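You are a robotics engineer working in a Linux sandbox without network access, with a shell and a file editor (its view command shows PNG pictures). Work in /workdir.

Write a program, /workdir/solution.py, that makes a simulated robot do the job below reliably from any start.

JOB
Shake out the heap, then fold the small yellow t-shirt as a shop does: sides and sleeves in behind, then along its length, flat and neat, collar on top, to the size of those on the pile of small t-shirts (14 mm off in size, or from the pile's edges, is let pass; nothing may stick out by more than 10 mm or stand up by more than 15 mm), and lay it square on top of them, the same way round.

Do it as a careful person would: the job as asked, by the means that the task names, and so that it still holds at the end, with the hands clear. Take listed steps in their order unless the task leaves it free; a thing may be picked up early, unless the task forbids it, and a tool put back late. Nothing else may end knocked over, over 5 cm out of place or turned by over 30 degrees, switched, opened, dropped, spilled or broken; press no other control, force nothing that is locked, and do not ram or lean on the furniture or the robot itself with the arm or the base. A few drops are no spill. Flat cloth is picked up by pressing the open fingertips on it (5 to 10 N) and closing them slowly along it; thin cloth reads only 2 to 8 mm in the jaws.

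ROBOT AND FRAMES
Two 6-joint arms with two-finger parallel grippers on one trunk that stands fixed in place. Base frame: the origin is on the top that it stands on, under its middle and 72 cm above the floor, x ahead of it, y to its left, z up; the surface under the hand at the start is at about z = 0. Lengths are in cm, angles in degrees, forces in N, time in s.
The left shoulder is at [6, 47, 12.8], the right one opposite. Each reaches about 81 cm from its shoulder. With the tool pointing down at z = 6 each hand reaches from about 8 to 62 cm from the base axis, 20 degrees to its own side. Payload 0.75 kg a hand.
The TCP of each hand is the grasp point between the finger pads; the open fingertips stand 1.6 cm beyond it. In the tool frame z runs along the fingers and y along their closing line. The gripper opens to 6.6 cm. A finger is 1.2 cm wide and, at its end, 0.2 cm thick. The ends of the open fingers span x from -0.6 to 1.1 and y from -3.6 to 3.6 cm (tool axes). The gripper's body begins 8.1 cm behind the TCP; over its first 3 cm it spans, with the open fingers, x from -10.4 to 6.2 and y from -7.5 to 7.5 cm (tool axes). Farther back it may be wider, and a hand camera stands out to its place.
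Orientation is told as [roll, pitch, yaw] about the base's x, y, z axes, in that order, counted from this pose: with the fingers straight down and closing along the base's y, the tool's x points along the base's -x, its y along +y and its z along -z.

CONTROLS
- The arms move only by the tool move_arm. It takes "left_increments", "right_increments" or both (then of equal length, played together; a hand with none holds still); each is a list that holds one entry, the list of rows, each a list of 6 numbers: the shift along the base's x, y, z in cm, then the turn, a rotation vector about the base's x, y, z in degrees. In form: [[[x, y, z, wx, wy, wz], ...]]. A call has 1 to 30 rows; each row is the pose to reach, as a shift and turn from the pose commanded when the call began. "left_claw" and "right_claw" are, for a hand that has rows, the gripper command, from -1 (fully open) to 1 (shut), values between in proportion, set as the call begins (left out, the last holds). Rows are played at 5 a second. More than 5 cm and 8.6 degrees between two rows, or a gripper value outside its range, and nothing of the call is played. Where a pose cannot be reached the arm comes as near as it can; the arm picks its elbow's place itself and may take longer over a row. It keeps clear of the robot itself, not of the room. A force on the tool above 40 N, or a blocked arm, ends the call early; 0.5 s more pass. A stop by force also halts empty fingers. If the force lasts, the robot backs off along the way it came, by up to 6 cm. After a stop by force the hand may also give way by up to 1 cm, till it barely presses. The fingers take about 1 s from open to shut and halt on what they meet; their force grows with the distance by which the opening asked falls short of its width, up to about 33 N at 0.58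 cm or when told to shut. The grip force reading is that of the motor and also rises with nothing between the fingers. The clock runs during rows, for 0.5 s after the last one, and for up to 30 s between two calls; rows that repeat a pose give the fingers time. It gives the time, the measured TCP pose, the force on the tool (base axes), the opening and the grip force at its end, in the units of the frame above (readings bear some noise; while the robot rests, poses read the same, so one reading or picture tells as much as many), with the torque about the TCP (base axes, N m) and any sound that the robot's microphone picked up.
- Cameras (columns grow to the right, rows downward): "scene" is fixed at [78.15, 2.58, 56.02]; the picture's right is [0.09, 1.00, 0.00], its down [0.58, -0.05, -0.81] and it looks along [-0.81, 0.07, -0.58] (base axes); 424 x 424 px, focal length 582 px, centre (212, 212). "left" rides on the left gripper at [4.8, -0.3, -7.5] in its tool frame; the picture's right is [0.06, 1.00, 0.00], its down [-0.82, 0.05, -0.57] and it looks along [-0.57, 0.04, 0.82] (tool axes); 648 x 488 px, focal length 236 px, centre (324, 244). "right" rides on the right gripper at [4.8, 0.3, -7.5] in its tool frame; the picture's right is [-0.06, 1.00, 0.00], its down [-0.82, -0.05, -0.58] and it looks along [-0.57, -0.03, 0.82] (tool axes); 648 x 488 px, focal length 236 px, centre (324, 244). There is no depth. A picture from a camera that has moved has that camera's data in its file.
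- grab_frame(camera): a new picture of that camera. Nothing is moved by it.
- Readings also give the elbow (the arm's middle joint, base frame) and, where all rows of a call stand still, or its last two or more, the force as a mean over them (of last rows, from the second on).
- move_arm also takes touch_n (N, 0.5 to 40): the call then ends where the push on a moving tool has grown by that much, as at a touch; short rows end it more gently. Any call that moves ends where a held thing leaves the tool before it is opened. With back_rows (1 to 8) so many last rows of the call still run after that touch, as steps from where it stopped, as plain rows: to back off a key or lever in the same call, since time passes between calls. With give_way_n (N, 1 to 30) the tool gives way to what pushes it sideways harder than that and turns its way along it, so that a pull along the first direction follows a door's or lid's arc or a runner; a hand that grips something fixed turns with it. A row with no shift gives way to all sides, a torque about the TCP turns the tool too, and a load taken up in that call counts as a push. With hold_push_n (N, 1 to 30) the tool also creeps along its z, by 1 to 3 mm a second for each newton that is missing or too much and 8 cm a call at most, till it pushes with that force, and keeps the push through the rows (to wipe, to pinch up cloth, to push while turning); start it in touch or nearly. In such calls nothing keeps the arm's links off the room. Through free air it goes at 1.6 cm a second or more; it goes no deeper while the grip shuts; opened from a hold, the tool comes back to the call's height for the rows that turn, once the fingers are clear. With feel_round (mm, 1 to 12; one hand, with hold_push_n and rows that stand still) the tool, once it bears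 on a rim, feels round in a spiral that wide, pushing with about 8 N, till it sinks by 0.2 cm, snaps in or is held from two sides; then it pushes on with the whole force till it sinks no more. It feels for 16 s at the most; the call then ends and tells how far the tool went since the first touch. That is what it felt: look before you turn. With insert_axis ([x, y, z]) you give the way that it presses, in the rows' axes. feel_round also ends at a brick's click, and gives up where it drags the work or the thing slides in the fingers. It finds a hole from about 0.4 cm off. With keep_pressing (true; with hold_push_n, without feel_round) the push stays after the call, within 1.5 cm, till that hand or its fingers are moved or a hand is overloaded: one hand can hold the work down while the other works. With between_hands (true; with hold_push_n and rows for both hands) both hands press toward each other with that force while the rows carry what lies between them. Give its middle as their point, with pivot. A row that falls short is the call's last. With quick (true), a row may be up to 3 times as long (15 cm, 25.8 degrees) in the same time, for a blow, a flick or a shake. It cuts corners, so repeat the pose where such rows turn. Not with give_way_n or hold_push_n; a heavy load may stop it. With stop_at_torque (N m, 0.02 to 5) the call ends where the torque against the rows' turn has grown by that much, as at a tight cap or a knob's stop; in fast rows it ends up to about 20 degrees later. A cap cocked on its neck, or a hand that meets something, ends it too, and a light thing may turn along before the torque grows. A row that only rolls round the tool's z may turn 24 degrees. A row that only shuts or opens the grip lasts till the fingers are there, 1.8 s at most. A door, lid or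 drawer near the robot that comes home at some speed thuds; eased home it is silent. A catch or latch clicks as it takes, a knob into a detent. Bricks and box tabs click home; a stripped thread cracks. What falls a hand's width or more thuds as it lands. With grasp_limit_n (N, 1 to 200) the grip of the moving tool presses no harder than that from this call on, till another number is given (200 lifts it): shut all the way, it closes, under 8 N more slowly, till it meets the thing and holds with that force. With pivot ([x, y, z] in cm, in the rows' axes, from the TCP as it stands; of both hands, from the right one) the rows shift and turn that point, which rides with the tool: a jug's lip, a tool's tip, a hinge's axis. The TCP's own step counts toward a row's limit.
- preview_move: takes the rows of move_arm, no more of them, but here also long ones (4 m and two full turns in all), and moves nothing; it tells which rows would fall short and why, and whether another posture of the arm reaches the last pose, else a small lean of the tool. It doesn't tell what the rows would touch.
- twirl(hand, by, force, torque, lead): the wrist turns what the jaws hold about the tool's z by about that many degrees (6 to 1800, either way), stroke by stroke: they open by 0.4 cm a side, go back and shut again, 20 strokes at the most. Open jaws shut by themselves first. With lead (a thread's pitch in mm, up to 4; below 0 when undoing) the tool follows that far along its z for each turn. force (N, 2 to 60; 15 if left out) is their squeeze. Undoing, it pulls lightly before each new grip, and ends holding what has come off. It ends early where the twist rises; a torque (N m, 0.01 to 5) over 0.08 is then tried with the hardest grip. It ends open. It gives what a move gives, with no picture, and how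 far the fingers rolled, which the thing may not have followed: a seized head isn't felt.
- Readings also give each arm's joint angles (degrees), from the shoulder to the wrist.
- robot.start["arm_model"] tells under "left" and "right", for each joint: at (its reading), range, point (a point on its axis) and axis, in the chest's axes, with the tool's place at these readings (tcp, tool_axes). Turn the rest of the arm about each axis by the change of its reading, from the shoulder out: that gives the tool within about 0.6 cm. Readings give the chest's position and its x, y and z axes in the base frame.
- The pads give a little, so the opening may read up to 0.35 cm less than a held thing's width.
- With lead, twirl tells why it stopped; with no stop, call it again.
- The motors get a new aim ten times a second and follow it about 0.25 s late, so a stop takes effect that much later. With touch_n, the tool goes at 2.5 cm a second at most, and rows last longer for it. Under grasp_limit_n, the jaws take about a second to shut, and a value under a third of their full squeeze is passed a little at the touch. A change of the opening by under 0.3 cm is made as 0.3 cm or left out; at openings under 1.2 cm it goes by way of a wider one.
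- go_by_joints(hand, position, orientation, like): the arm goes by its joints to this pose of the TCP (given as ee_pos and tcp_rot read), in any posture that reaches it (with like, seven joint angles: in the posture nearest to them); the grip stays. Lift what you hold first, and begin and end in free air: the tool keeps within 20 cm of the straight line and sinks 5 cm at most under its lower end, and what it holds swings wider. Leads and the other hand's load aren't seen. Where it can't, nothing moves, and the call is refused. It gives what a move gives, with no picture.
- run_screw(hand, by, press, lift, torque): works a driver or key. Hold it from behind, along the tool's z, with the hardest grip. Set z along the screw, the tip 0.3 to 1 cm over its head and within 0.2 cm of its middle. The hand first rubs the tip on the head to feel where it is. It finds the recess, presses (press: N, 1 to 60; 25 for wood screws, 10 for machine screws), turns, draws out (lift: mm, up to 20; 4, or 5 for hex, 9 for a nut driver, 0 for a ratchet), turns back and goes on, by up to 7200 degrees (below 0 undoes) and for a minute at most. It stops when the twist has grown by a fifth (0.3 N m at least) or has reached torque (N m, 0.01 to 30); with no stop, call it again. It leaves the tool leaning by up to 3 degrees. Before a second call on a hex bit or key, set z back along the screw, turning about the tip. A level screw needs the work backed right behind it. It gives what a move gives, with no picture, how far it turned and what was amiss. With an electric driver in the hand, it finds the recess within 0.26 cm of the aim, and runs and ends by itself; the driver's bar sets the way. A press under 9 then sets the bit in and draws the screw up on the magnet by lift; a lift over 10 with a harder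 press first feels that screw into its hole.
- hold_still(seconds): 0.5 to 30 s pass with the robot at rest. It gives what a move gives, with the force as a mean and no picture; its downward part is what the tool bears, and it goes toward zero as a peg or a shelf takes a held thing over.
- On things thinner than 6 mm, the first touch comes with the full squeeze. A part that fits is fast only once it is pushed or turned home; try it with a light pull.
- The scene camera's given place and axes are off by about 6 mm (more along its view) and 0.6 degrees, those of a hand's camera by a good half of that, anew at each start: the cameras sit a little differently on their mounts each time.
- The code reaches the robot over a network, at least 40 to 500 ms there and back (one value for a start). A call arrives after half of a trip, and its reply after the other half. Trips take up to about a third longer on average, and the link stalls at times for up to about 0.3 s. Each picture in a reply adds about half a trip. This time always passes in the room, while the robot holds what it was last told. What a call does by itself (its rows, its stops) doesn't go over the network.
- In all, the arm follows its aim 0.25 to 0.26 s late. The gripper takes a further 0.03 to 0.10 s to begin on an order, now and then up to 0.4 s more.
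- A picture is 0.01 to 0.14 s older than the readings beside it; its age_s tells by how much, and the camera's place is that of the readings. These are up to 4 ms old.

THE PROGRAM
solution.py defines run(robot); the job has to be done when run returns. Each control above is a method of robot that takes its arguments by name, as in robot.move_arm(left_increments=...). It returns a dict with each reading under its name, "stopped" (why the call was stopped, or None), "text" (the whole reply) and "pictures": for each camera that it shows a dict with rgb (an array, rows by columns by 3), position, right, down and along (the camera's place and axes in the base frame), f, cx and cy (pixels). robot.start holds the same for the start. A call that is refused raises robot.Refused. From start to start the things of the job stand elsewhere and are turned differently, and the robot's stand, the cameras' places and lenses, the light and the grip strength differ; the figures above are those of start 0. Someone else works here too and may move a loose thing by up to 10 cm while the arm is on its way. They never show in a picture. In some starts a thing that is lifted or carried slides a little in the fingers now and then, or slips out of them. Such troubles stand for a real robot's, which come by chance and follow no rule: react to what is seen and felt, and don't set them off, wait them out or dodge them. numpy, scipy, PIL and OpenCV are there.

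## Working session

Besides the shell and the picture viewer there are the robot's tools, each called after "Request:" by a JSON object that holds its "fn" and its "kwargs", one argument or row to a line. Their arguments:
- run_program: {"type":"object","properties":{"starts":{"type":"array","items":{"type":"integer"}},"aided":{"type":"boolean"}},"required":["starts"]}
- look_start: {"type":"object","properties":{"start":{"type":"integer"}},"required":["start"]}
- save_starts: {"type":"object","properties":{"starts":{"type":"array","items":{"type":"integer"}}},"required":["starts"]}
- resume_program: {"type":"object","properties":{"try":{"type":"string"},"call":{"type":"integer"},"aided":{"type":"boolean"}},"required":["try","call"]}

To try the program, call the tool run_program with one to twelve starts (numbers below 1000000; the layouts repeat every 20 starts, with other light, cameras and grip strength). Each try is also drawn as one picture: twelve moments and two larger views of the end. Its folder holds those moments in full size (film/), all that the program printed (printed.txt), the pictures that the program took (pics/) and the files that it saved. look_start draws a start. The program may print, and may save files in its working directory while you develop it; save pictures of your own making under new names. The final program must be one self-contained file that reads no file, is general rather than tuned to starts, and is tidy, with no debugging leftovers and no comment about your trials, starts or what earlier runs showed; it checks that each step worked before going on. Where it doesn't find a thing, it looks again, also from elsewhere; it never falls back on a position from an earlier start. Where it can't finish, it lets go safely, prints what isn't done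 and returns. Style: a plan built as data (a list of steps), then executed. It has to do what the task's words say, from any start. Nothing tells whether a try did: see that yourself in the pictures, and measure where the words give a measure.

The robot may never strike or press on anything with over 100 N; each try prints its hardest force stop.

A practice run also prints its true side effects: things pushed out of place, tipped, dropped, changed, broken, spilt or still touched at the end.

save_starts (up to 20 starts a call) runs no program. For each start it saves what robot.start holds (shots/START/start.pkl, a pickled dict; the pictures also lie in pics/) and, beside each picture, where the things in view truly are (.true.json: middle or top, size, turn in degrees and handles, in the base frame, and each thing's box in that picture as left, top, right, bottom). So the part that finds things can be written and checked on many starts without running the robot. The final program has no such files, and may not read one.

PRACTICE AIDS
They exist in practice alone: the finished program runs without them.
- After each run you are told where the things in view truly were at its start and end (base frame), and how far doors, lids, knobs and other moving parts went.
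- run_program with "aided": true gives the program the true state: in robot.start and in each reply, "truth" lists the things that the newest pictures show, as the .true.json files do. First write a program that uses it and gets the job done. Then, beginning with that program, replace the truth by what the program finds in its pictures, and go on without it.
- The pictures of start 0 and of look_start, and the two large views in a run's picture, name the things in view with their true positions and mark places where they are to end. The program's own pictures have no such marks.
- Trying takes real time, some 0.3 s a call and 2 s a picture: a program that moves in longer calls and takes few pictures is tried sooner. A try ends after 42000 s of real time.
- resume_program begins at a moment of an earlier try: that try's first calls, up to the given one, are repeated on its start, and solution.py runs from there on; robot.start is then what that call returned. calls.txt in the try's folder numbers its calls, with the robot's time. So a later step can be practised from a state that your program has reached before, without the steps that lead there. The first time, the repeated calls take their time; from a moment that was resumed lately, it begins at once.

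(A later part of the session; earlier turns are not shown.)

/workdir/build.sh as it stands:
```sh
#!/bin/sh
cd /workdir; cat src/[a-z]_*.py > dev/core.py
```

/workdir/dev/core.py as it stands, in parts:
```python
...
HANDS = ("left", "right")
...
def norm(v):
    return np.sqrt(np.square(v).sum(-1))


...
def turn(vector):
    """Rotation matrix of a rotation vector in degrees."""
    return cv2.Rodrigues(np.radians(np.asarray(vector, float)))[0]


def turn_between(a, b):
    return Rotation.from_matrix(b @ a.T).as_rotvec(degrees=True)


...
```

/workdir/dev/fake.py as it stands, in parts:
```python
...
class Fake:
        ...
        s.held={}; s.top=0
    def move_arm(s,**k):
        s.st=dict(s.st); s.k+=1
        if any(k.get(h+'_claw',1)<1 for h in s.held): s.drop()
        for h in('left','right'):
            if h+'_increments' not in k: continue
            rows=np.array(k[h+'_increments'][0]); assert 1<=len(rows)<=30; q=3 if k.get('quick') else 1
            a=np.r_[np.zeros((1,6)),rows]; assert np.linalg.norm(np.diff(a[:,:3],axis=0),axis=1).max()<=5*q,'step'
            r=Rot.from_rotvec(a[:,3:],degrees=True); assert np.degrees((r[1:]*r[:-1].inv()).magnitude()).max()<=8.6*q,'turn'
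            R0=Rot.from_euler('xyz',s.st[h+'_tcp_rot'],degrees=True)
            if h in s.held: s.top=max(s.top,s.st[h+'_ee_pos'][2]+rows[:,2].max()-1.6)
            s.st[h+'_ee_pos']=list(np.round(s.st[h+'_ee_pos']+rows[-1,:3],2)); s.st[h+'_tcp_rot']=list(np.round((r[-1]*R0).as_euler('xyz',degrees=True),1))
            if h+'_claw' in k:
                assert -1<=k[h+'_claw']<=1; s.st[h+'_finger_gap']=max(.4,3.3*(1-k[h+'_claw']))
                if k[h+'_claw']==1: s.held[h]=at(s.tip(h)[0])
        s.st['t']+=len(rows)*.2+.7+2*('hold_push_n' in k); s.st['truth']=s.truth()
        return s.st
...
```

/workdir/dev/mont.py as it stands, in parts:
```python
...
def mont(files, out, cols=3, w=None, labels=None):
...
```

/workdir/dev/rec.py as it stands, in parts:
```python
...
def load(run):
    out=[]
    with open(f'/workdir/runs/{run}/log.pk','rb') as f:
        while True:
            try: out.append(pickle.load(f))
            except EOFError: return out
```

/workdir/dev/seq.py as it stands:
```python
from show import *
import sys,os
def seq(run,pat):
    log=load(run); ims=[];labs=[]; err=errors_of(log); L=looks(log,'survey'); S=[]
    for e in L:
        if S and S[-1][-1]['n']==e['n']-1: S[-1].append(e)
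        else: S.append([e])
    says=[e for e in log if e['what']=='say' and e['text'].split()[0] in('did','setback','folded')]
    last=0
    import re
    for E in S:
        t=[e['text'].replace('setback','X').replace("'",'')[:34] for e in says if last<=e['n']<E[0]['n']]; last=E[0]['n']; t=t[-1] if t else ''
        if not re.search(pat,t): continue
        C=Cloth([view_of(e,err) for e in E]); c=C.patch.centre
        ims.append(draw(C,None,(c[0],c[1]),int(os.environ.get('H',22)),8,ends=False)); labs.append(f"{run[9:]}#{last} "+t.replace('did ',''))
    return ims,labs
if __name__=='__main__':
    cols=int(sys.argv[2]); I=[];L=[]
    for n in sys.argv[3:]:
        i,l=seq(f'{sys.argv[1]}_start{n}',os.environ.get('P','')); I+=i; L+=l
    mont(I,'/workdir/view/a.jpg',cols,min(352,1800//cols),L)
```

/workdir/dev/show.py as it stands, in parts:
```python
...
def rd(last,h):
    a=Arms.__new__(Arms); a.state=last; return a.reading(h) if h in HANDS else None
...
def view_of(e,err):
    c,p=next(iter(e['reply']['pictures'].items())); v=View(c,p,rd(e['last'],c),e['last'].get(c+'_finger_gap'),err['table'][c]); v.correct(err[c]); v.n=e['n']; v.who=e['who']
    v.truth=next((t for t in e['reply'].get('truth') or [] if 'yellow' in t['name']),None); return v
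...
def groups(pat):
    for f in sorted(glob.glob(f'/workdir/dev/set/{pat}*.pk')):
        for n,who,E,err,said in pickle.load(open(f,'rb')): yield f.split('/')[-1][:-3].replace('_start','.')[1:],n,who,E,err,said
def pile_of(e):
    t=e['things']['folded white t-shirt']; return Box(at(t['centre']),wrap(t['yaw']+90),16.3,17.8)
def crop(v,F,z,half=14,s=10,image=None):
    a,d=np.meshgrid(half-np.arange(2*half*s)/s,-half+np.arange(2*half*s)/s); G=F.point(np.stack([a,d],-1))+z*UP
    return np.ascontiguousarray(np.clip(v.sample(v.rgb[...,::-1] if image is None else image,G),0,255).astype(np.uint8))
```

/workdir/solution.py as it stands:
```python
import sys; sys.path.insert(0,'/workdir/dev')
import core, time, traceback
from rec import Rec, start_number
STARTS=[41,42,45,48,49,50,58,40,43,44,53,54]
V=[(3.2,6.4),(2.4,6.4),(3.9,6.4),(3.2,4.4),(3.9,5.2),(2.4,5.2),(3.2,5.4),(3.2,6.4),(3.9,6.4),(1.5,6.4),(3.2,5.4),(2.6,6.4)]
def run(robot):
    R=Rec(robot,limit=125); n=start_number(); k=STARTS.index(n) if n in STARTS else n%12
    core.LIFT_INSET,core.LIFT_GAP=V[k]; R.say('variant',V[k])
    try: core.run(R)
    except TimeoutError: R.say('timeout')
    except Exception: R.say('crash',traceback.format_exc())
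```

View /workdir/view/a.jpg

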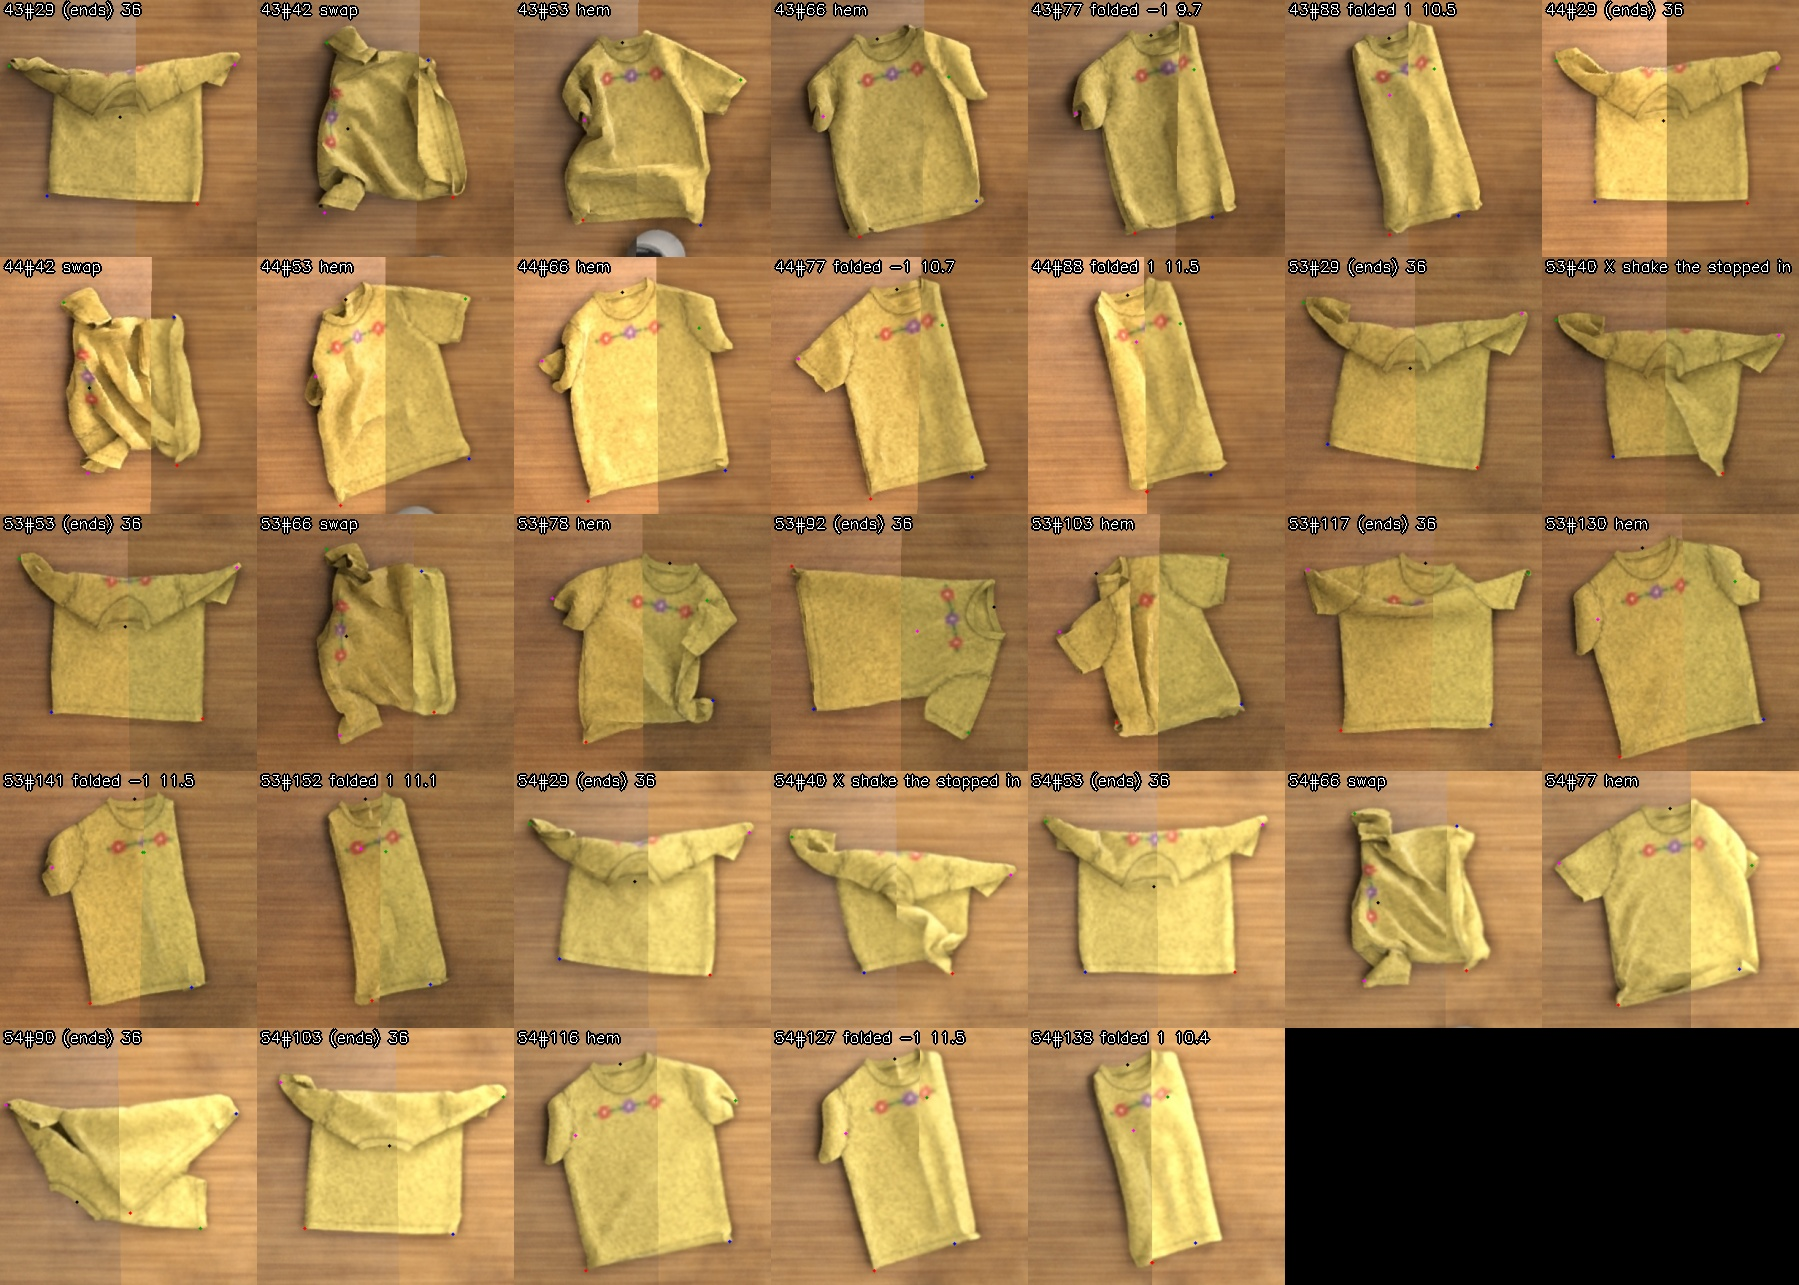

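```bash
cd /workdir; cat > dev/t21.py <<'E'
"""all pinches: duration, gap and grip force at the end and after the next two calls"""
import re,glob,sys
for d in sorted(glob.glob('/workdir/runs/'+sys.argv[1]+'_*')):
    T=open(d+'/trace.txt').read().split('\n'); calls=[]
    for l in T:
        if l.startswith('#') and 't=None' not in l: calls.append(dict(n=l.split()[0],who=l.split()[1],l=l,t=float(re.search(r' t=([\d.]+)',l).group(1)),real=float(l.split('real=')[1]),h={},stop=''))
        elif re.match(r'\s+(left|right) \d',l): calls[-1]['h'][l.split()[0][0]]=l.split('gap')[1].split()
        elif '!!' in l: calls[-1]['stop']='SLIP' if 'left the tool' in l else ''
    print('==',d[-11:])
    for i,c in enumerate(calls):
        if 'hold_push' in c['l']:
            print(c['n'].ljust(5),c['who'].replace('shake_out/','')[:9],'%.1f'%(c['t']-calls[i-1]['t']),'  '.join(h+': '+' '.join('/'.join(k['h'].get(h,'-')).ljust(9) for k in calls[i:i+3]) for h in sorted(c['h'])),''.join(k['stop'] for k in calls[i:i+3]))
E
python dev/t21.py 012
```

```text
== 012_start40
#19   shake_by_ 6.0 l: 0.43/4.8  0.4/3.8   0.4/3.8    r: 0.4/5.6   0.36/4.1  0.36/4.2  
#35   hang_by_h 6.0 l: 0.49/2.9  0.2/21.7  0.2/22.5   r: 0.46/4.7  0.43/4.5  0.43/3.3  
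#48   hang_by_h 2.1 l: 0.36/21.6 0.33/21.8 0.33/22.3  r: 0.4/21.8  0.36/22.2 0.36/21.9 
#59   shake_by_ 2.5 l: 0.26/22.0 0.26/21.6 0.26/22.2  r: 0.43/21.9 0.43/21.9 0.43/22.3 
#73   hang_by_h 2.0 l: 0.2/22.2  0.2/22.2  0.2/22.1   r: 0.23/22.4 0.23/22.2 0.23/22.4 
#86   fold_side 6.1 l: 0.17/2.7  0.07/0.0  0.07/0.0   r: 0.59/2.0  0.26/22.0 0.26/21.4 SLIP
#97   fold_side 6.1 l: 0.33/8.2  0.26/7.1  0.26/6.9   r: 0.26/22.3 0.26/21.7 0.26/22.1 
#108  fold_side 6.1 l: 0.36/7.6  0.36/6.8  0.36/7.1   r: 0.33/22.6 0.33/22.0 0.33/21.8 
#129  fold_onto 6.1 l: 0.43/22.0 0.4/22.5  0.4/21.4   r: 0.63/8.1  0.36/22.3 0.36/21.8 
#161  shake_by_ 3.3 l: 0.1/22.4  0.07/22.1 0.0/17.5   r: 0.2/21.8  0.2/22.7  0.2/21.8  SLIP
#173  shake_by_ 1.8 l: 0.23/21.5 0.23/21.9 0.23/22.0  r: 0.3/21.9  0.26/21.8 0.26/22.0 
#189  shake_by_ 6.0 l: 0.26/21.7 0.26/22.0 0.26/22.5  r: 0.36/7.8  0.36/7.2  0.36/6.8  
#202  shake_by_ 6.1 l: 0.23/22.0 0.23/21.9 0.23/22.1  r: 0.53/3.9  0.46/2.0  0.46/2.2  
#215  shake_by_ 6.1 l: 0.26/22.4 0.23/21.8 0.23/22.6  r: 0.49/2.5  0.33/21.9 0.33/21.8 
#228  shake_by_ 2.3 l: 0.23/21.9 0.23/21.9 0.23/22.1  r: 0.2/22.6  0.17/22.2 0.17/22.4 
== 012_start41
#19   shake_by_ 6.2 l: 0.39/9.9  0.36/8.7  0.36/9.1   r: 0.29/25.9 0.28/25.8 0.28/26.7 
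#35   hang_by_h 6.3 l: 0.41/5.4  0.37/4.4  0.37/4.3   r: 0.42/5.6  0.33/2.8  0.33/3.4  
#48   fold_side 6.3 l: 0.28/11.3 0.25/11.0 0.25/11.5  r: 0.33/4.9  0.16/25.7 0.16/26.1 
#59   fold_side 6.3 l: 0.4/8.5   0.37/7.6  0.37/7.7   r: 0.48/6.4  0.42/5.1  0.42/4.7  
#70   shake_by_ 6.3 l: 0.31/26.0 0.3/25.7  0.3/25.7   r: 0.29/5.0  0.23/4.3  0.23/4.0  
#83   shake_by_ 2.2 l: 0.3/26.0  0.28/26.0 0.28/25.6  r: 0.28/26.6 0.28/26.1 0.28/26.4 
#97   shake_by_ 6.2 l: 0.35/7.4  0.33/7.6  0.33/7.1   r: 0.36/26.1 0.32/25.8 0.32/26.3 
#110  shake_by_ 2.1 l: 0.3/26.2  0.28/26.3 0.28/25.8  r: 0.16/26.3 0.16/26.0 0.16/26.4 
#123  hang_by_h 6.2 l: 0.35/4.0  0.2/25.8  0.2/26.0   r: 0.33/25.5 0.31/26.3 0.31/25.6 
#136  hang_by_h 6.2 l: 0.72/3.6  0.2/22.5  0.19/22.4  r: 0.24/25.8 0.23/25.6 0.22/25.7 
#147  fold_side 6.2 l: 0.36/25.6 0.34/26.2 0.34/26.0  r: 0.3/8.9   0.28/8.4  0.28/8.0  
#158  fold_side 6.3 l: 0.39/8.7  0.36/8.2  0.36/8.1   r: 0.45/6.5  0.42/6.1  0.41/5.7  
#179  fold_onto 6.2 l: 0.7/7.2   0.56/3.3  0.56/3.3   r: 0.81/21.2 0.78/20.7 0.78/21.1 
== 012_start42
#19   shake_by_ 2.0 l: 0.31/33.3 0.31/32.9 0.31/32.8  r: 0.26/33.1 0.23/33.1 0.23/33.1 
#35   hang_by_h 6.1 l: 0.39/9.6  0.39/8.6  0.39/8.4   r: 0.39/3.9  0.21/33.0 0.21/32.5 
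#48   fold_side 6.1 l: 0.39/9.4  0.36/9.0  0.36/8.6   r: 0.36/4.0  0.21/33.2 0.21/32.9 
#59   fold_side 6.0 l: 0.36/10.6 0.34/10.2 0.34/10.9  r: 0.44/4.5  0.44/3.9  0.42/4.4  
#80   fold_onto 6.0 l: 0.6/23.6  0.6/23.3  0.6/23.5   r: 0.78/7.0  0.7/6.0   0.7/5.9   
== 012_start43
#19   shake_by_ 2.0 l: 0.32/32.5 0.3/33.2  0.3/32.5   r: 0.32/32.7 0.3/32.6  0.3/33.1  
#35   hang_by_h 2.0 l: 0.22/33.1 0.21/32.7 0.21/33.6  r: 0.22/33.1 0.22/32.8 0.22/32.8 
#48   hang_by_h 5.9 l: 0.46/4.2  0.3/32.7  0.29/33.1  r: 0.4/7.9   0.38/7.9  0.38/7.6  
#59   hang_by_h 2.3 l: 0.29/33.4 0.29/32.7 0.29/33.2  r: 0.18/32.7 0.18/33.1 0.18/33.4 
#72   fold_side 6.0 l: 0.35/9.8  0.34/9.6  0.34/9.0   r: 0.22/33.2 0.21/33.2 0.21/32.5 
#83   fold_side 6.0 l: 0.38/9.0  0.38/8.3  0.38/8.3   r: 0.46/4.6  0.3/33.0  0.3/32.8  
#104  fold_onto 3.0 l: 0.37/32.9 0.35/33.0 0.35/32.9  r: 0.72/27.8 0.7/27.5  0.7/27.7  
== 012_start44
#19   shake_by_ 6.1 l: 0.43/4.8  0.39/4.1  0.39/4.6   r: 0.31/8.6  0.31/8.1  0.31/8.0  
#35   hang_by_h 6.1 l: 0.35/27.0 0.35/27.0 0.35/26.7  r: 0.55/3.2  0.31/28.0 0.31/28.3 
#48   hang_by_h 2.2 l: 0.47/28.0 0.31/27.1 0.31/28.4  r: 0.23/27.8 0.23/28.4 0.23/27.9 
#59   hang_by_h 2.0 l: 0.35/28.4 0.35/28.1 0.35/27.9  r: 0.2/28.0  0.2/27.5  0.2/28.4  
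#72   fold_side 6.1 l: 0.27/5.7  0.23/4.4  0.23/4.4   r: 0.43/4.0  0.2/27.9  0.2/28.3  
#83   fold_side 6.1 l: 0.43/7.1  0.35/5.9  0.35/5.4   r: 0.47/3.7  0.43/3.0  0.43/3.6  
#111  fold_onto 6.0 l: 0.78/15.1 0.74/14.0 0.74/14.1  r: 0.66/22.4 0.66/21.7 0.66/22.4 
== 012_start45
#19   shake_by_ 6.0 l: 0.35/7.9  0.33/7.6  0.33/7.7   r: 0.85/3.8  0.17/16.2 0.17/16.5 
#35   hang_by_h 6.1 l: 0.45/4.4  0.4/2.7   0.4/3.1    r: 0.3/6.2   0.28/5.7  0.28/5.8  
#48   fold_side 6.0 l: 0.4/6.7   0.4/6.9   0.4/6.2    r: 0.25/24.8 0.2/25.3  0.2/24.7  
#59   fold_side 6.0 l: 0.4/7.8   0.35/7.2  0.35/6.9   r: 0.3/25.2  0.3/25.8  0.3/25.1  
#93   fold_onto 6.0 l: 0.4/24.8  0.35/25.4 0.33/25.2  r: 0.7/9.0   0.65/7.1  0.65/7.0  
== 012_start48
#19   shake_by_ 6.0 l: 0.55/3.3  0.32/26.6 0.32/26.9  r: 0.54/3.3  0.32/27.0 0.32/26.8 
#35   hang_by_h 6.1 l: 0.53/6.2  0.44/4.3  0.44/4.1   r: 0.34/6.0  0.28/4.6  0.28/4.9  
#48   fold_side 6.0 l: 0.35/10.3 0.32/10.2 0.33/10.2  r: 0.18/26.8 0.18/27.2 0.18/27.5 
#59   fold_side 6.0 l: 0.39/9.3  2.99/0.0  6.59/0.2   r: 0.0/21.1  3.0/0.0   6.6/0.0   
#68   fold_side 6.0 l: 0.4/7.9   0.36/7.7  0.36/7.9   r: 0.16/26.5 0.16/27.4 0.15/27.3 
#96   fold_onto 6.0 l: 0.41/6.5  0.39/5.2  0.39/5.2   r: 0.52/4.5  0.28/27.6 0.28/26.7 
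== 012_start49
#19   shake_by_ 6.0 l: 0.53/3.4  0.5/2.7   0.5/3.3    r: 0.38/4.6  0.35/4.6  0.35/5.0  
#35   hang_by_h 6.0 l: 0.54/4.1  0.22/23.0 0.22/22.7  r: 0.3/4.3   0.29/3.8  0.29/3.6  
#48   fold_side 6.1 l: 0.45/6.1  0.38/5.7  0.38/5.2   r: 0.5/2.7   0.22/23.5 0.22/22.9 
#59   fold_side 6.0 l: 0.42/9.5  0.38/8.3  0.38/8.2   r: 0.58/2.7  0.3/22.8  0.3/23.2  
#87   fold_onto 2.8 l: 0.43/23.5 0.42/22.8 0.42/23.4  r: 0.61/14.9 0.58/15.1 0.58/14.9 
#111  shake_by_ 6.0 l: 0.27/3.7  2.98/0.0  6.58/0.0   r: 0.0/18.0  3.01/0.1  6.59/0.1  
#120  shake_by_ 6.0 l: 0.67/4.3  0.22/23.2 0.22/23.0  r: 0.77/4.9  0.45/22.8 0.45/23.5 
#136  hang_by_h 6.0 l: 0.19/23.0 0.19/23.0 0.19/24.1  r: 0.5/4.6   0.43/2.5  0.43/2.9  
#150  shake_by_ 6.0 l: 0.43/7.3  0.38/5.9  0.38/6.5   r: 0.3/22.7  0.3/22.4  0.3/23.0  
#163  shake_by_ 2.3 l: 0.29/22.8 0.26/22.9 0.26/22.9  r: 0.29/23.2 0.27/23.0 0.27/22.8 
#177  shake_by_ 6.0 l: 0.38/8.7  0.37/7.5  0.37/8.8   r: 0.18/23.2 0.18/23.0 0.18/22.8 
#191  shake_by_ 6.0 l: 0.4/4.4   0.38/3.4  0.38/4.1   r: 0.56/4.8  0.29/23.1 0.29/23.0 
#205  shake_by_ 1.8 l: 0.38/22.8 0.35/22.7 0.35/22.3  r: 0.24/22.8 0.24/23.1 0.24/22.6 
#218  shake_by_ 6.0 l: 0.38/8.6  0.38/8.2  0.38/8.6   r: 0.22/22.7 0.22/22.4 0.22/23.1 
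#232  shake_by_ 2.2 l: 0.3/23.3  0.29/22.8 0.29/22.9  r: 0.29/23.3 0.29/22.7 0.29/23.4 
== 012_start50
#19   shake_by_ 6.1 l: 0.74/3.0  0.27/24.6 0.27/24.1  r: 0.39/8.3  0.35/6.3  0.35/7.3  
#35   hang_by_h 1.8 l: 0.31/23.9 0.31/23.9 0.31/24.1  r: 0.23/23.9 0.2/24.0  0.2/24.1  
#48   fold_side 2.2 l: 0.31/23.8 0.31/23.8 0.31/24.2  r: 0.23/23.2 0.23/24.0 0.23/23.5 
#59   fold_side 6.0 l: 0.39/7.2  0.39/6.4  0.39/6.7   r: 0.47/3.0  0.31/23.5 0.31/23.7 
#80   fold_onto 6.0 l: 0.7/13.7  0.66/13.0 0.66/12.5  r: 0.66/13.0 0.62/12.0 0.62/12.1 
== 012_start53
#19   shake_by_ 5.9 l: 0.44/3.8  0.4/2.4   0.4/3.2    r: 0.16/22.1 0.2/22.2  0.2/22.0  
#35   hang_by_h 6.0 l: 0.6/2.3   0.0/15.5  0.0/15.4   r: 0.44/3.7  0.4/3.0   0.4/3.0   SLIP
#46   shake_by_ 2.0 l: 0.32/21.6 0.32/22.2 0.32/22.1  r: 0.2/22.5  0.2/22.1  0.2/21.8  
#59   hang_by_h 6.0 l: 0.4/6.0   0.36/4.4  0.36/5.2   r: 0.44/5.0  0.4/4.2   0.4/5.0   
#72   hang_by_h 1.8 l: 0.2/22.0  0.16/22.3 0.16/22.1  r: 0.4/22.2  0.36/21.9 0.32/21.6 
#84   shake_by_ 5.9 l: 0.24/22.1 0.24/22.2 0.24/22.1  r: 0.36/4.7  0.32/4.9  0.32/4.3  
#98   hang_by_h 3.2 l: 0.32/22.1 0.28/22.2 0.28/22.2  r: 0.36/22.0 0.32/21.8 0.24/22.2 
#109  shake_by_ 6.0 l: 0.6/3.2   0.36/22.4 0.36/22.2  r: 0.28/22.1 0.28/22.2 0.28/22.2 
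#123  hang_by_h 2.4 l: 0.36/22.8 0.36/21.8 0.36/21.2  r: 0.16/22.0 0.16/22.3 0.16/22.4 
#136  fold_side 5.9 l: 0.4/4.9   0.36/3.9  0.36/3.8   r: 0.2/22.3  0.16/21.7 0.16/22.2 
#147  fold_side 6.0 l: 0.44/6.2  0.4/4.4   0.4/4.7    r: 0.32/22.1 0.32/21.9 0.32/21.9 
#168  fold_onto 2.4 l: 0.64/17.3 0.6/16.3  0.6/16.0   r: 0.64/17.8 0.64/17.4 0.64/16.7 
== 012_start54
#19   shake_by_ 6.0 l: 0.57/2.8  0.34/25.3 0.34/24.5  r: 0.49/3.5  0.34/25.2 0.34/25.1 
#35   hang_by_h 6.0 l: 0.72/4.6  0.0/15.0  0.0/15.6   r: 0.53/2.9  0.3/24.7  0.3/25.0  SLIP
#46   shake_by_ 2.0 l: 0.34/24.9 0.34/24.6 0.34/25.2  r: 0.27/24.9 0.27/25.4 0.27/25.0 
#59   hang_by_h 6.0 l: 0.42/4.3  0.34/2.8  0.34/3.2   r: 0.38/8.9  0.38/8.9  0.38/9.4  
#72   hang_by_h 6.0 l: 0.23/24.7 0.23/24.9 0.23/24.9  r: 0.65/3.5  0.27/25.1 0.27/25.0 
#83   shake_by_ 6.0 l: 0.53/2.2  0.3/25.0  0.3/25.2   r: 0.38/25.3 0.38/25.1 0.38/24.8 
#96   shake_by_ 6.0 l: 0.3/24.5  0.27/24.8 0.27/25.4  r: 0.34/10.1 0.3/9.4   0.3/9.2   
#109  hang_by_h 6.0 l: 0.3/24.8  0.3/24.5  0.3/24.7   r: 0.38/4.5  0.3/3.1   0.3/3.0   
#122  fold_side 6.0 l: 0.23/6.1  0.23/6.3  0.23/5.7   r: 0.46/2.9  0.27/24.7 0.27/25.2 
#133  fold_side 6.1 l: 0.42/6.2  0.38/5.9  0.38/6.0   r: 0.42/7.5  0.38/7.7  0.38/7.4  
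#154  fold_onto 2.6 l: 0.68/19.2 0.65/18.2 0.65/18.2  r: 0.76/14.7 0.65/11.9 0.65/12.1 
== 012_start58
#19   shake_by_ 6.2 l: 0.42/4.2  0.4/3.0   0.4/3.4    r: 0.36/7.2  0.36/7.3  0.36/7.2  
#35   hang_by_h 6.2 l: 0.28/23.4 0.28/22.9 0.28/23.0  r: 0.6/2.4   0.16/23.3 0.16/23.5 
#48   fold_side 6.2 l: 0.44/6.2  0.42/5.7  0.42/6.0   r: 0.26/3.7  0.24/3.8  0.22/4.0  
#59   fold_side 2.0 l: 0.32/22.4 0.32/23.1 0.32/23.6  r: 0.36/23.3 0.36/22.5 0.36/22.7 
#80   fold_onto 6.2 l: 0.78/4.2  0.48/23.4 0.48/22.9  r: 0.6/17.8  0.56/17.5 0.56/16.8 
```

```bash
cd /workdir; OMP_NUM_THREADS=1 python dev/seq.py 012 7 41 49 40
```

```text
(no output)
```

View /workdir/view/a.jpg

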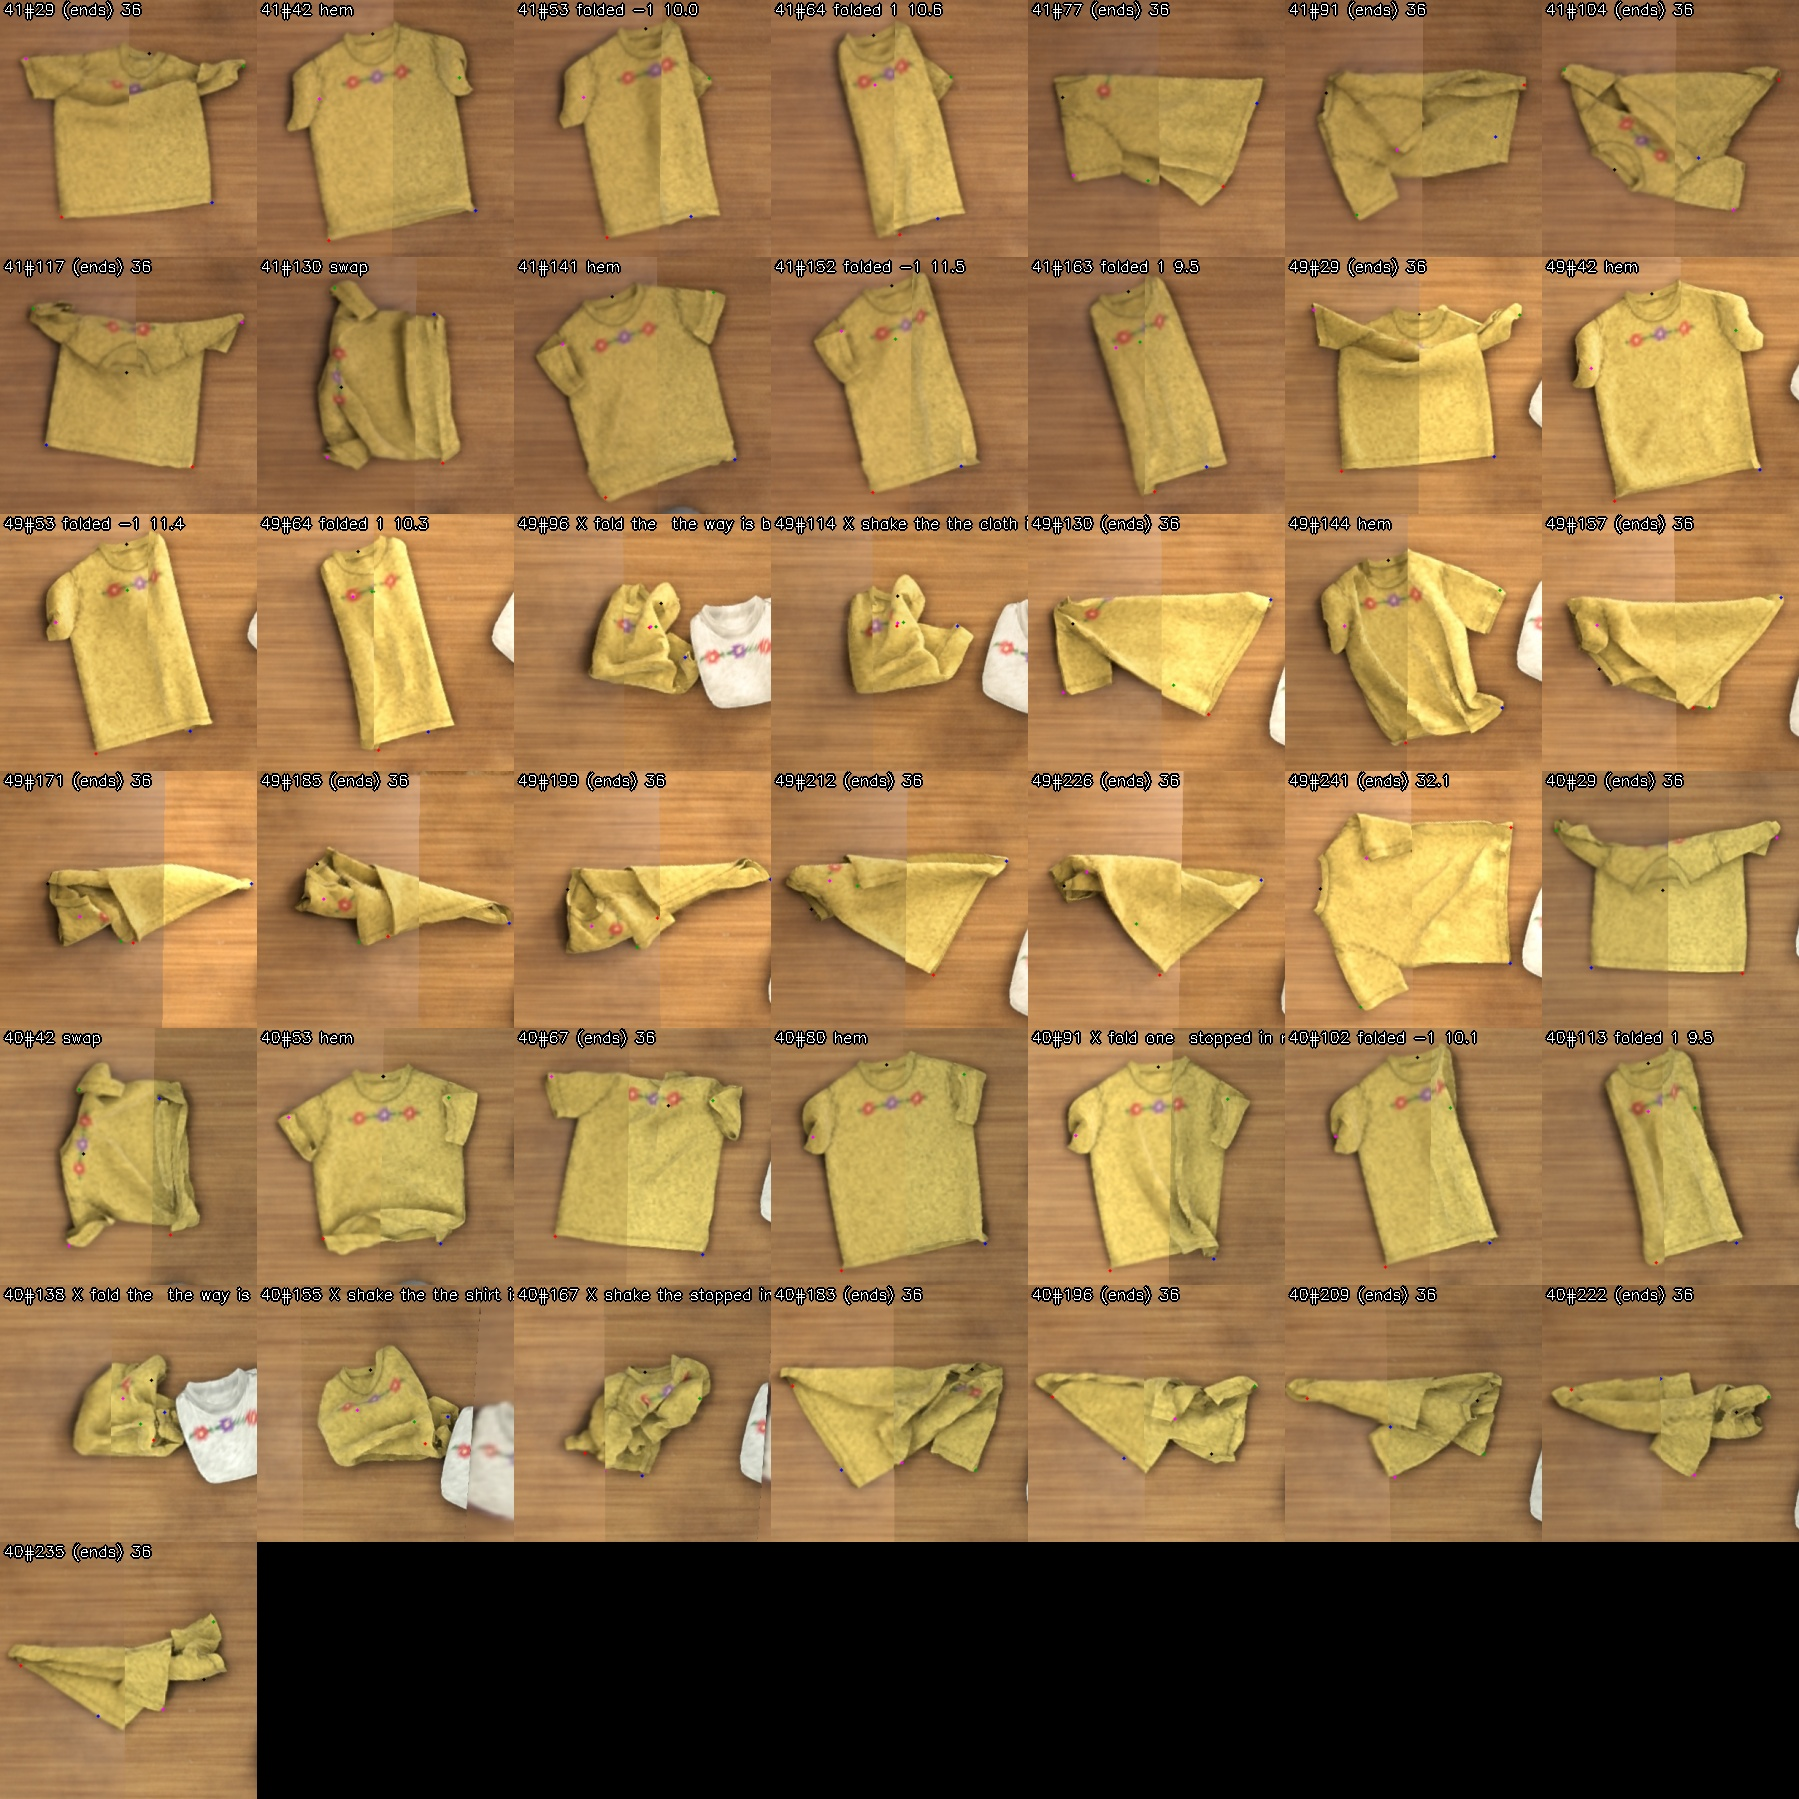

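```bash
cd /workdir; cat > dev/t22.py <<'E'
"""per carry call: total turn of each hand and its greatest tilt"""
from show import *
import glob
for d in sorted(glob.glob('/workdir/runs/'+sys.argv[1]+'_*')):
    run=d.split('/')[-1]; log=load(run); last=log[0]['reply']; out=[]
    for e in log:
        if e['what']=='move_arm':
            if 'carry' in e['who']:
                r=[]
                for h in HANDS:
                    if h+'_increments' in e['args']:
                        R0=rd(last,h).rot; Rs=[R0]+[turn(q[3:])@R0 for q in e['args'][h+'_increments'][0]]
                        r+=[round(sum(norm(turn_between(a,b)) for a,b in zip(Rs,Rs[1:]))),round(max(np.degrees(np.arccos(R[2,2])) for R in Rs))]
                if max(r[::2])>130 or max(r[1::2])>42: out.append(f"#{e['n']} {e['who'].replace('shake_out/','')[:9]} {r}")
            last=e['reply']
    print(run,*out,sep='  ')
E
OMP_NUM_THREADS=1 python dev/t22.py 012; cat dev/dry.sh; wc -l dev/fake.py dev/dry.py 2>/dev/null
```

```text
012_start40  #39 hang_by_h [114, 18, 149, 51]  #50 hang_by_h [48, 21, 86, 49]  #77 hang_by_h [48, 21, 86, 48]
012_start41  #39 hang_by_h [50, 20, 82, 50]  #127 hang_by_h [114, 19, 148, 54]  #138 hang_by_h [50, 20, 82, 51]
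012_start42  #39 hang_by_h [50, 20, 83, 52]  #81 fold_onto [59, 52, 25, 12]  #85 fold_onto [0, 50, 0, 2]  #86 fold_onto [219, 53, 5, 4]  #87 fold_onto [179, 49, 26, 30]
012_start43  #39 hang_by_h [114, 16, 148, 54]  #49 hang_by_h [403, 39, 120, 32]  #50 hang_by_h [402, 38, 82, 51]  #63 hang_by_h [52, 21, 82, 51]  #105 fold_onto [46, 48, 24, 21]  #109 fold_onto [7, 47, 0, 2]  #110 fold_onto [215, 51, 5, 2]  #111 fold_onto [184, 52, 23, 25]
012_start44  #39 hang_by_h [114, 17, 148, 52]  #49 hang_by_h [418, 42, 108, 31]  #50 hang_by_h [401, 21, 85, 49]  #63 hang_by_h [49, 21, 85, 50]
012_start45  #39 hang_by_h [50, 19, 86, 51]  #94 fold_onto [182, 35, 25, 24]  #95 fold_onto [195, 50, 12, 13]  #99 fold_onto [5, 48, 0, 6]  #100 fold_onto [32, 46, 36, 28]
012_start48  #39 hang_by_h [53, 18, 81, 49]  #97 fold_onto [57, 46, 21, 8]  #101 fold_onto [0, 44, 0, 4]  #102 fold_onto [215, 50, 5, 4]  #103 fold_onto [184, 49, 24, 26]
012_start49  #39 hang_by_h [50, 22, 84, 51]  #140 hang_by_h [50, 20, 415, 52]
012_start50  #39 hang_by_h [51, 19, 83, 53]
012_start53  #63 hang_by_h [114, 18, 148, 55]  #73 hang_by_h [399, 44, 426, 55]  #74 hang_by_h [217, 44, 562, 59]  #75 hang_by_h [179, 24, 173, 33]  #99 hang_by_h [408, 42, 100, 33]  #100 hang_by_h [66, 55, 82, 52]  #127 hang_by_h [48, 21, 82, 53]
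012_start54  #63 hang_by_h [114, 19, 148, 54]  #74 hang_by_h [52, 19, 83, 52]  #113 hang_by_h [52, 19, 83, 51]
012_start58  #39 hang_by_h [54, 19, 84, 53]
#!/bin/bash
cd /workdir && ./build.sh; cd dev; L=("$@"); h=$(( (${#L[@]}+1)/2 ))
OMP_NUM_THREADS=1 python3 fake.py ${L[@]:0:$h} > /tmp/a.txt 2>&1 &
OMP_NUM_THREADS=1 python3 fake.py ${L[@]:$h} > /tmp/b.txt 2>&1; wait
for n in $@; do echo -n "== $n "; grep '>>' /tmp/f_start$n/trace.txt | grep 'variant\|did\|setback\|folded\|push \|facing\|crash\|pinched' | cut -c6-70 | tr '\n' ';'; echo; done; grep -hv '>>' /tmp/a.txt /tmp/b.txt; for n in $@; do grep -A30 '>> crash' /tmp/f_start$n/trace.txt | tail -7; done
  90 dev/fake.py
  90 total
```

```bash
cd /workdir; cat dev/mk.py; sed -n 1,200p src/b_see.py | head -120; cat > dev/t23.py <<'E'
"""rectified final views in the true pile frame"""
from show import *
ims=[];labs=[]; Z=float(sys.argv[2])
for name,n,who,E,err,said in groups(sys.argv[1]):
    if 'fold_onto_pile/measure' in who and name.split('.')[1] in sys.argv[3:]:
        P=pile_of(E[0]); V=[view_of(e,err) for e in E]; print(name,n,len(V))
        for v in V:
            im=crop(v,P.frame,Z,13,14); c=lambda a,d:(int((13-a)*14),int((13+d)*14))
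            cv2.rectangle(im,c(8.15,-8.9),c(-8.15,8.9),(255,0,0),1); cv2.rectangle(im,c(9.55,-10.3),c(-9.55,10.3),(0,0,255),1); ims.append(im); labs.append(f'{name}#{v.n}')
mont(ims,'/workdir/view/a.jpg',4,364,labs)
E
OMP_NUM_THREADS=1 python dev/t23.py 012 6 41 50 53 54
```

```text
"""collects surveys (with truth) of the given runs into small pickles: dev/set/RUN.pk = [(n, who, [look entries], err, what was done before)]"""
from show import *
import pickle,glob,os
os.makedirs('/workdir/dev/set',exist_ok=True)
for pat in sys.argv[1:]:
  for run in sorted(glob.glob(f'/workdir/runs/{pat}*')):
    run=run.split('/')[-1]
    try: log=load(run); err=errors_of(log)
    except Exception as x: print(run,x); continue
    G=[]; T={}; said=''; pile0=None; moves=[]; held=False; prev=None
    for e in log:
        for t in (e.get('reply') or {}).get('truth') or []:
            if t['name'] in T and 'centre' in t and 'push' not in e.get('who','') and ('white' in t['name'] or 'yellow' in t['name'] and not held):
                d=norm(np.subtract(t['centre'],T[t['name']]['centre']))
                if d>1: moves.append((e['n'],e['who'][-25:],t['name'][:12],round(d,1)))
            T[t['name']]=t
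        if 'hold_push_n' in e.get('args',{}): held=True
        if e['what']=='say' and e['text'].split()[0] in('did','setback','folded'): said=e['text']
        if e['what']=='grab_frame':
            e['things']=dict(T)
            if G and G[-1][1]==e['who'] and ('survey' not in e['who'] or G[-1][2][-1]['n']==e['n']-1): G[-1][2].append(e)
            else: G.append((e['n'],e['who'],[e],err,said))
    pickle.dump(G,open(f'/workdir/dev/set/{run}.pk','wb')); print(run,len(G),moves)
# ---------------------------------------------------------------- cameras

CELL = 0.25
MAP_ORIGIN = np.array([-4.0, -68.0])
MAP = np.stack(np.meshgrid(np.arange(MAP_ORIGIN[0], 74, CELL), np.arange(MAP_ORIGIN[1], 50, CELL), [0.0],
                           indexing="ij"), -1)[:, :, 0]
# How far each camera's data may be off: six joint offsets, then the mount's shift and turn.
SPREAD = {"left": np.array([1.2, 0.5, 0.5, 3, 3, 3, 0.25, 0.25, 0.25, 0.3, 0.3, 0.3]),
          "right": np.array([1.2, 0.5, 0.5, 3, 3, 3, 0.25, 0.25, 0.25, 0.3, 0.3, 0.3]),
          "scene": np.array([0.5, 0.5, 0.8, 0.5, 0.5, 0.5])}

# Corners round one finger, from its tip.
FINGER = np.array([[-0.6, 0, 0], [0.6, 0, 0], [-0.6, 0.3, 0], [-1.6, 0, 7], [1.4, 0, 7], [-1.9, 4.5, 6], [1.4, 4.5, 6],
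                   [-2, 5, 9], [3, 0, 9]])


def blur(image, sigma):
    return cv2.GaussianBlur(np.asarray(image, np.float32), (0, 0), sigma)


def disc(radius):
    return cv2.getStructuringElement(cv2.MORPH_ELLIPSE, (2 * radius + 1, 2 * radius + 1))


def grown(mask, radius):
    return cv2.dilate(mask.astype(np.uint8), disc(radius)) > 0


def shrunk(mask, radius):
    return cv2.erode(mask.astype(np.uint8), disc(radius)) > 0


def largest(mask):
    count, labels, stats, _ = cv2.connectedComponentsWithStats(mask.astype(np.uint8))
    return labels == 1 + stats[1:, cv2.CC_STAT_AREA].argmax() if count > 1 else mask


class View:
    """One picture, its camera's place, and what each pixel shows by its colour."""

    def __init__(self, camera, picture, reading=None, gap=FULL_GAP, table_colour=None):
        self.camera, self.rgb, self.focal, self.reading, self.gap = camera, picture["rgb"], picture["f"], reading, gap
        self.centre = np.array([picture["cx"], picture["cy"]]) - 0.5
        axes = np.array([picture["right"], picture["down"], picture["along"]]).T
        self.told = np.array(picture["position"], float), Rotation.from_matrix(axes).as_matrix()
        self.place, self.axes = self.told
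        self.lines = joint_lines(camera, reading) if camera in HANDS else []
        self.light = np.log(self.rgb.sum(2, dtype=np.float32) + 30)
        self._sort_colours(table_colour)

    def _sort_colours(self, known):
        """Colours are judged against the table's, which takes out the camera's cast and exposure."""
        smooth = blur(self.rgb, 0.8) + 3
        red, green, blue = np.log(smooth).transpose(2, 0, 1)
        warm, gold, level = red - green, green - blue, smooth.sum(2)
        rows, columns = np.indices(level.shape)
        rays = self.rays(np.stack([columns, rows], -1))
        spots = self.place + rays * (self.place[2] / np.maximum(-rays[..., 2:], 1e-3))
        table = (abs(spots[..., 0] - 35) < 30) & (abs(spots[..., 1] + 5) < 50) & (warm + gold > 0.25) & (level > 130)
        if known:
            table &= (abs(warm - known[0]) < 0.12) & (abs(gold - known[1] - 1.5 * (warm - known[0])) < 0.1)
        if table.sum() < 2000:
            self.table_colour = known or [np.median(a) for a in (warm, gold, level)]
        else:
            self.table_colour = [np.median(a[table]) for a in (warm, gold, level)]
        warm0, gold0, level0 = self.table_colour
        self.tint = (gold - gold0) - 1.5 * (warm - warm0)
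        self.pale = (gold0 + warm0) - (gold + warm)
        self.level = level / level0
        self.yellow = (self.tint > 0.23) & (self.pale < 0.35) & (self.level > 0.2)
        self.white = (self.pale > 0.4) & (self.level > 0.7)
        self.petal = (self.tint < -0.25) & (self.level > 0.3)
        self.wood = shrunk((abs(self.tint) < 0.2) & (abs(self.pale) < 0.4) & (self.level > 0.35), 2)

    def correct(self, error):
        (place, axes), self.error = self.told, error
        self.place, self.axes = displaced(self.lines, error[:-6], place + axes @ error[-6:-3], axes @ turn(error[-3:]))

    def open_pixels(self):
        """The pixels that the camera's own fingers leave free."""
        fingers = np.zeros(self.light.shape, np.uint8)
        if self.reading:
            tip, rot = displaced(self.lines, self.error[:-6], *self.reading)
            for side in (1, -1):
                corners = tip + ((FINGER + [0, self.gap / 2, 0]) * [1, side, 1]) @ rot.T
                cv2.fillConvexPoly(fingers, cv2.convexHull(self.pixels(corners).astype(np.int32)), 1)
        return ~grown(fingers, 9)

    def rays(self, pixels):
        flat = (pixels - self.centre) / self.focal
        return np.concatenate([flat, np.ones_like(flat[..., :1])], -1) @ self.axes.T

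    def spots(self, pixels, z=0.0):
        rays = self.rays(pixels)
        return self.place + rays * ((z - self.place[2]) / rays[..., 2:])

    def pixels(self, points):
        local = (points - self.place) @ self.axes
        return self.centre + self.focal * local[..., :2] / np.maximum(local[..., 2:], 1e-2)

    def sample(self, image, points):
        """The values that an image of this view has at a grid of points; zero outside of the view."""
        where = np.clip(self.pixels(points), -9, 9999).astype(np.float32)
        return cv2.remap(np.asarray(image, np.float32), where, None, cv2.INTER_LINEAR)


def feature_matches(views):
    """Pairs of pixels that show the same spot of the room, for the pairs of views of one hand."""
    sift = cv2.SIFT_create(2000, contrastThreshold=0.01)
    found = [sift.detectAndCompute(cv2.cvtColor(view.rgb, cv2.COLOR_RGB2GRAY), None) for view in views]
    matches = []
    for (a, (keys_a, marks_a)), (b, (keys_b, marks_b)) in itertools.combinations(zip(views, found), 2):
        if a.camera != b.camera or min(len(keys_a), len(keys_b)) < 25:
            continue
        pairs = np.array([keys_a[best.queryIdx].pt + keys_b[best.trainIdx].pt
                          for best, second in cv2.BFMatcher().knnMatch(marks_a, marks_b, k=2)
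                          if best.distance < 0.75 * second.distance]).reshape(-1, 4) - 0.25
        pairs = pairs[norm(pairs[:, :2] - pairs[:, 2:]) > 3]
        if len(pairs) < 25:
            continue
12.41 190 4
12.50 91 4
12.53 179 4
12.54 165 4
```

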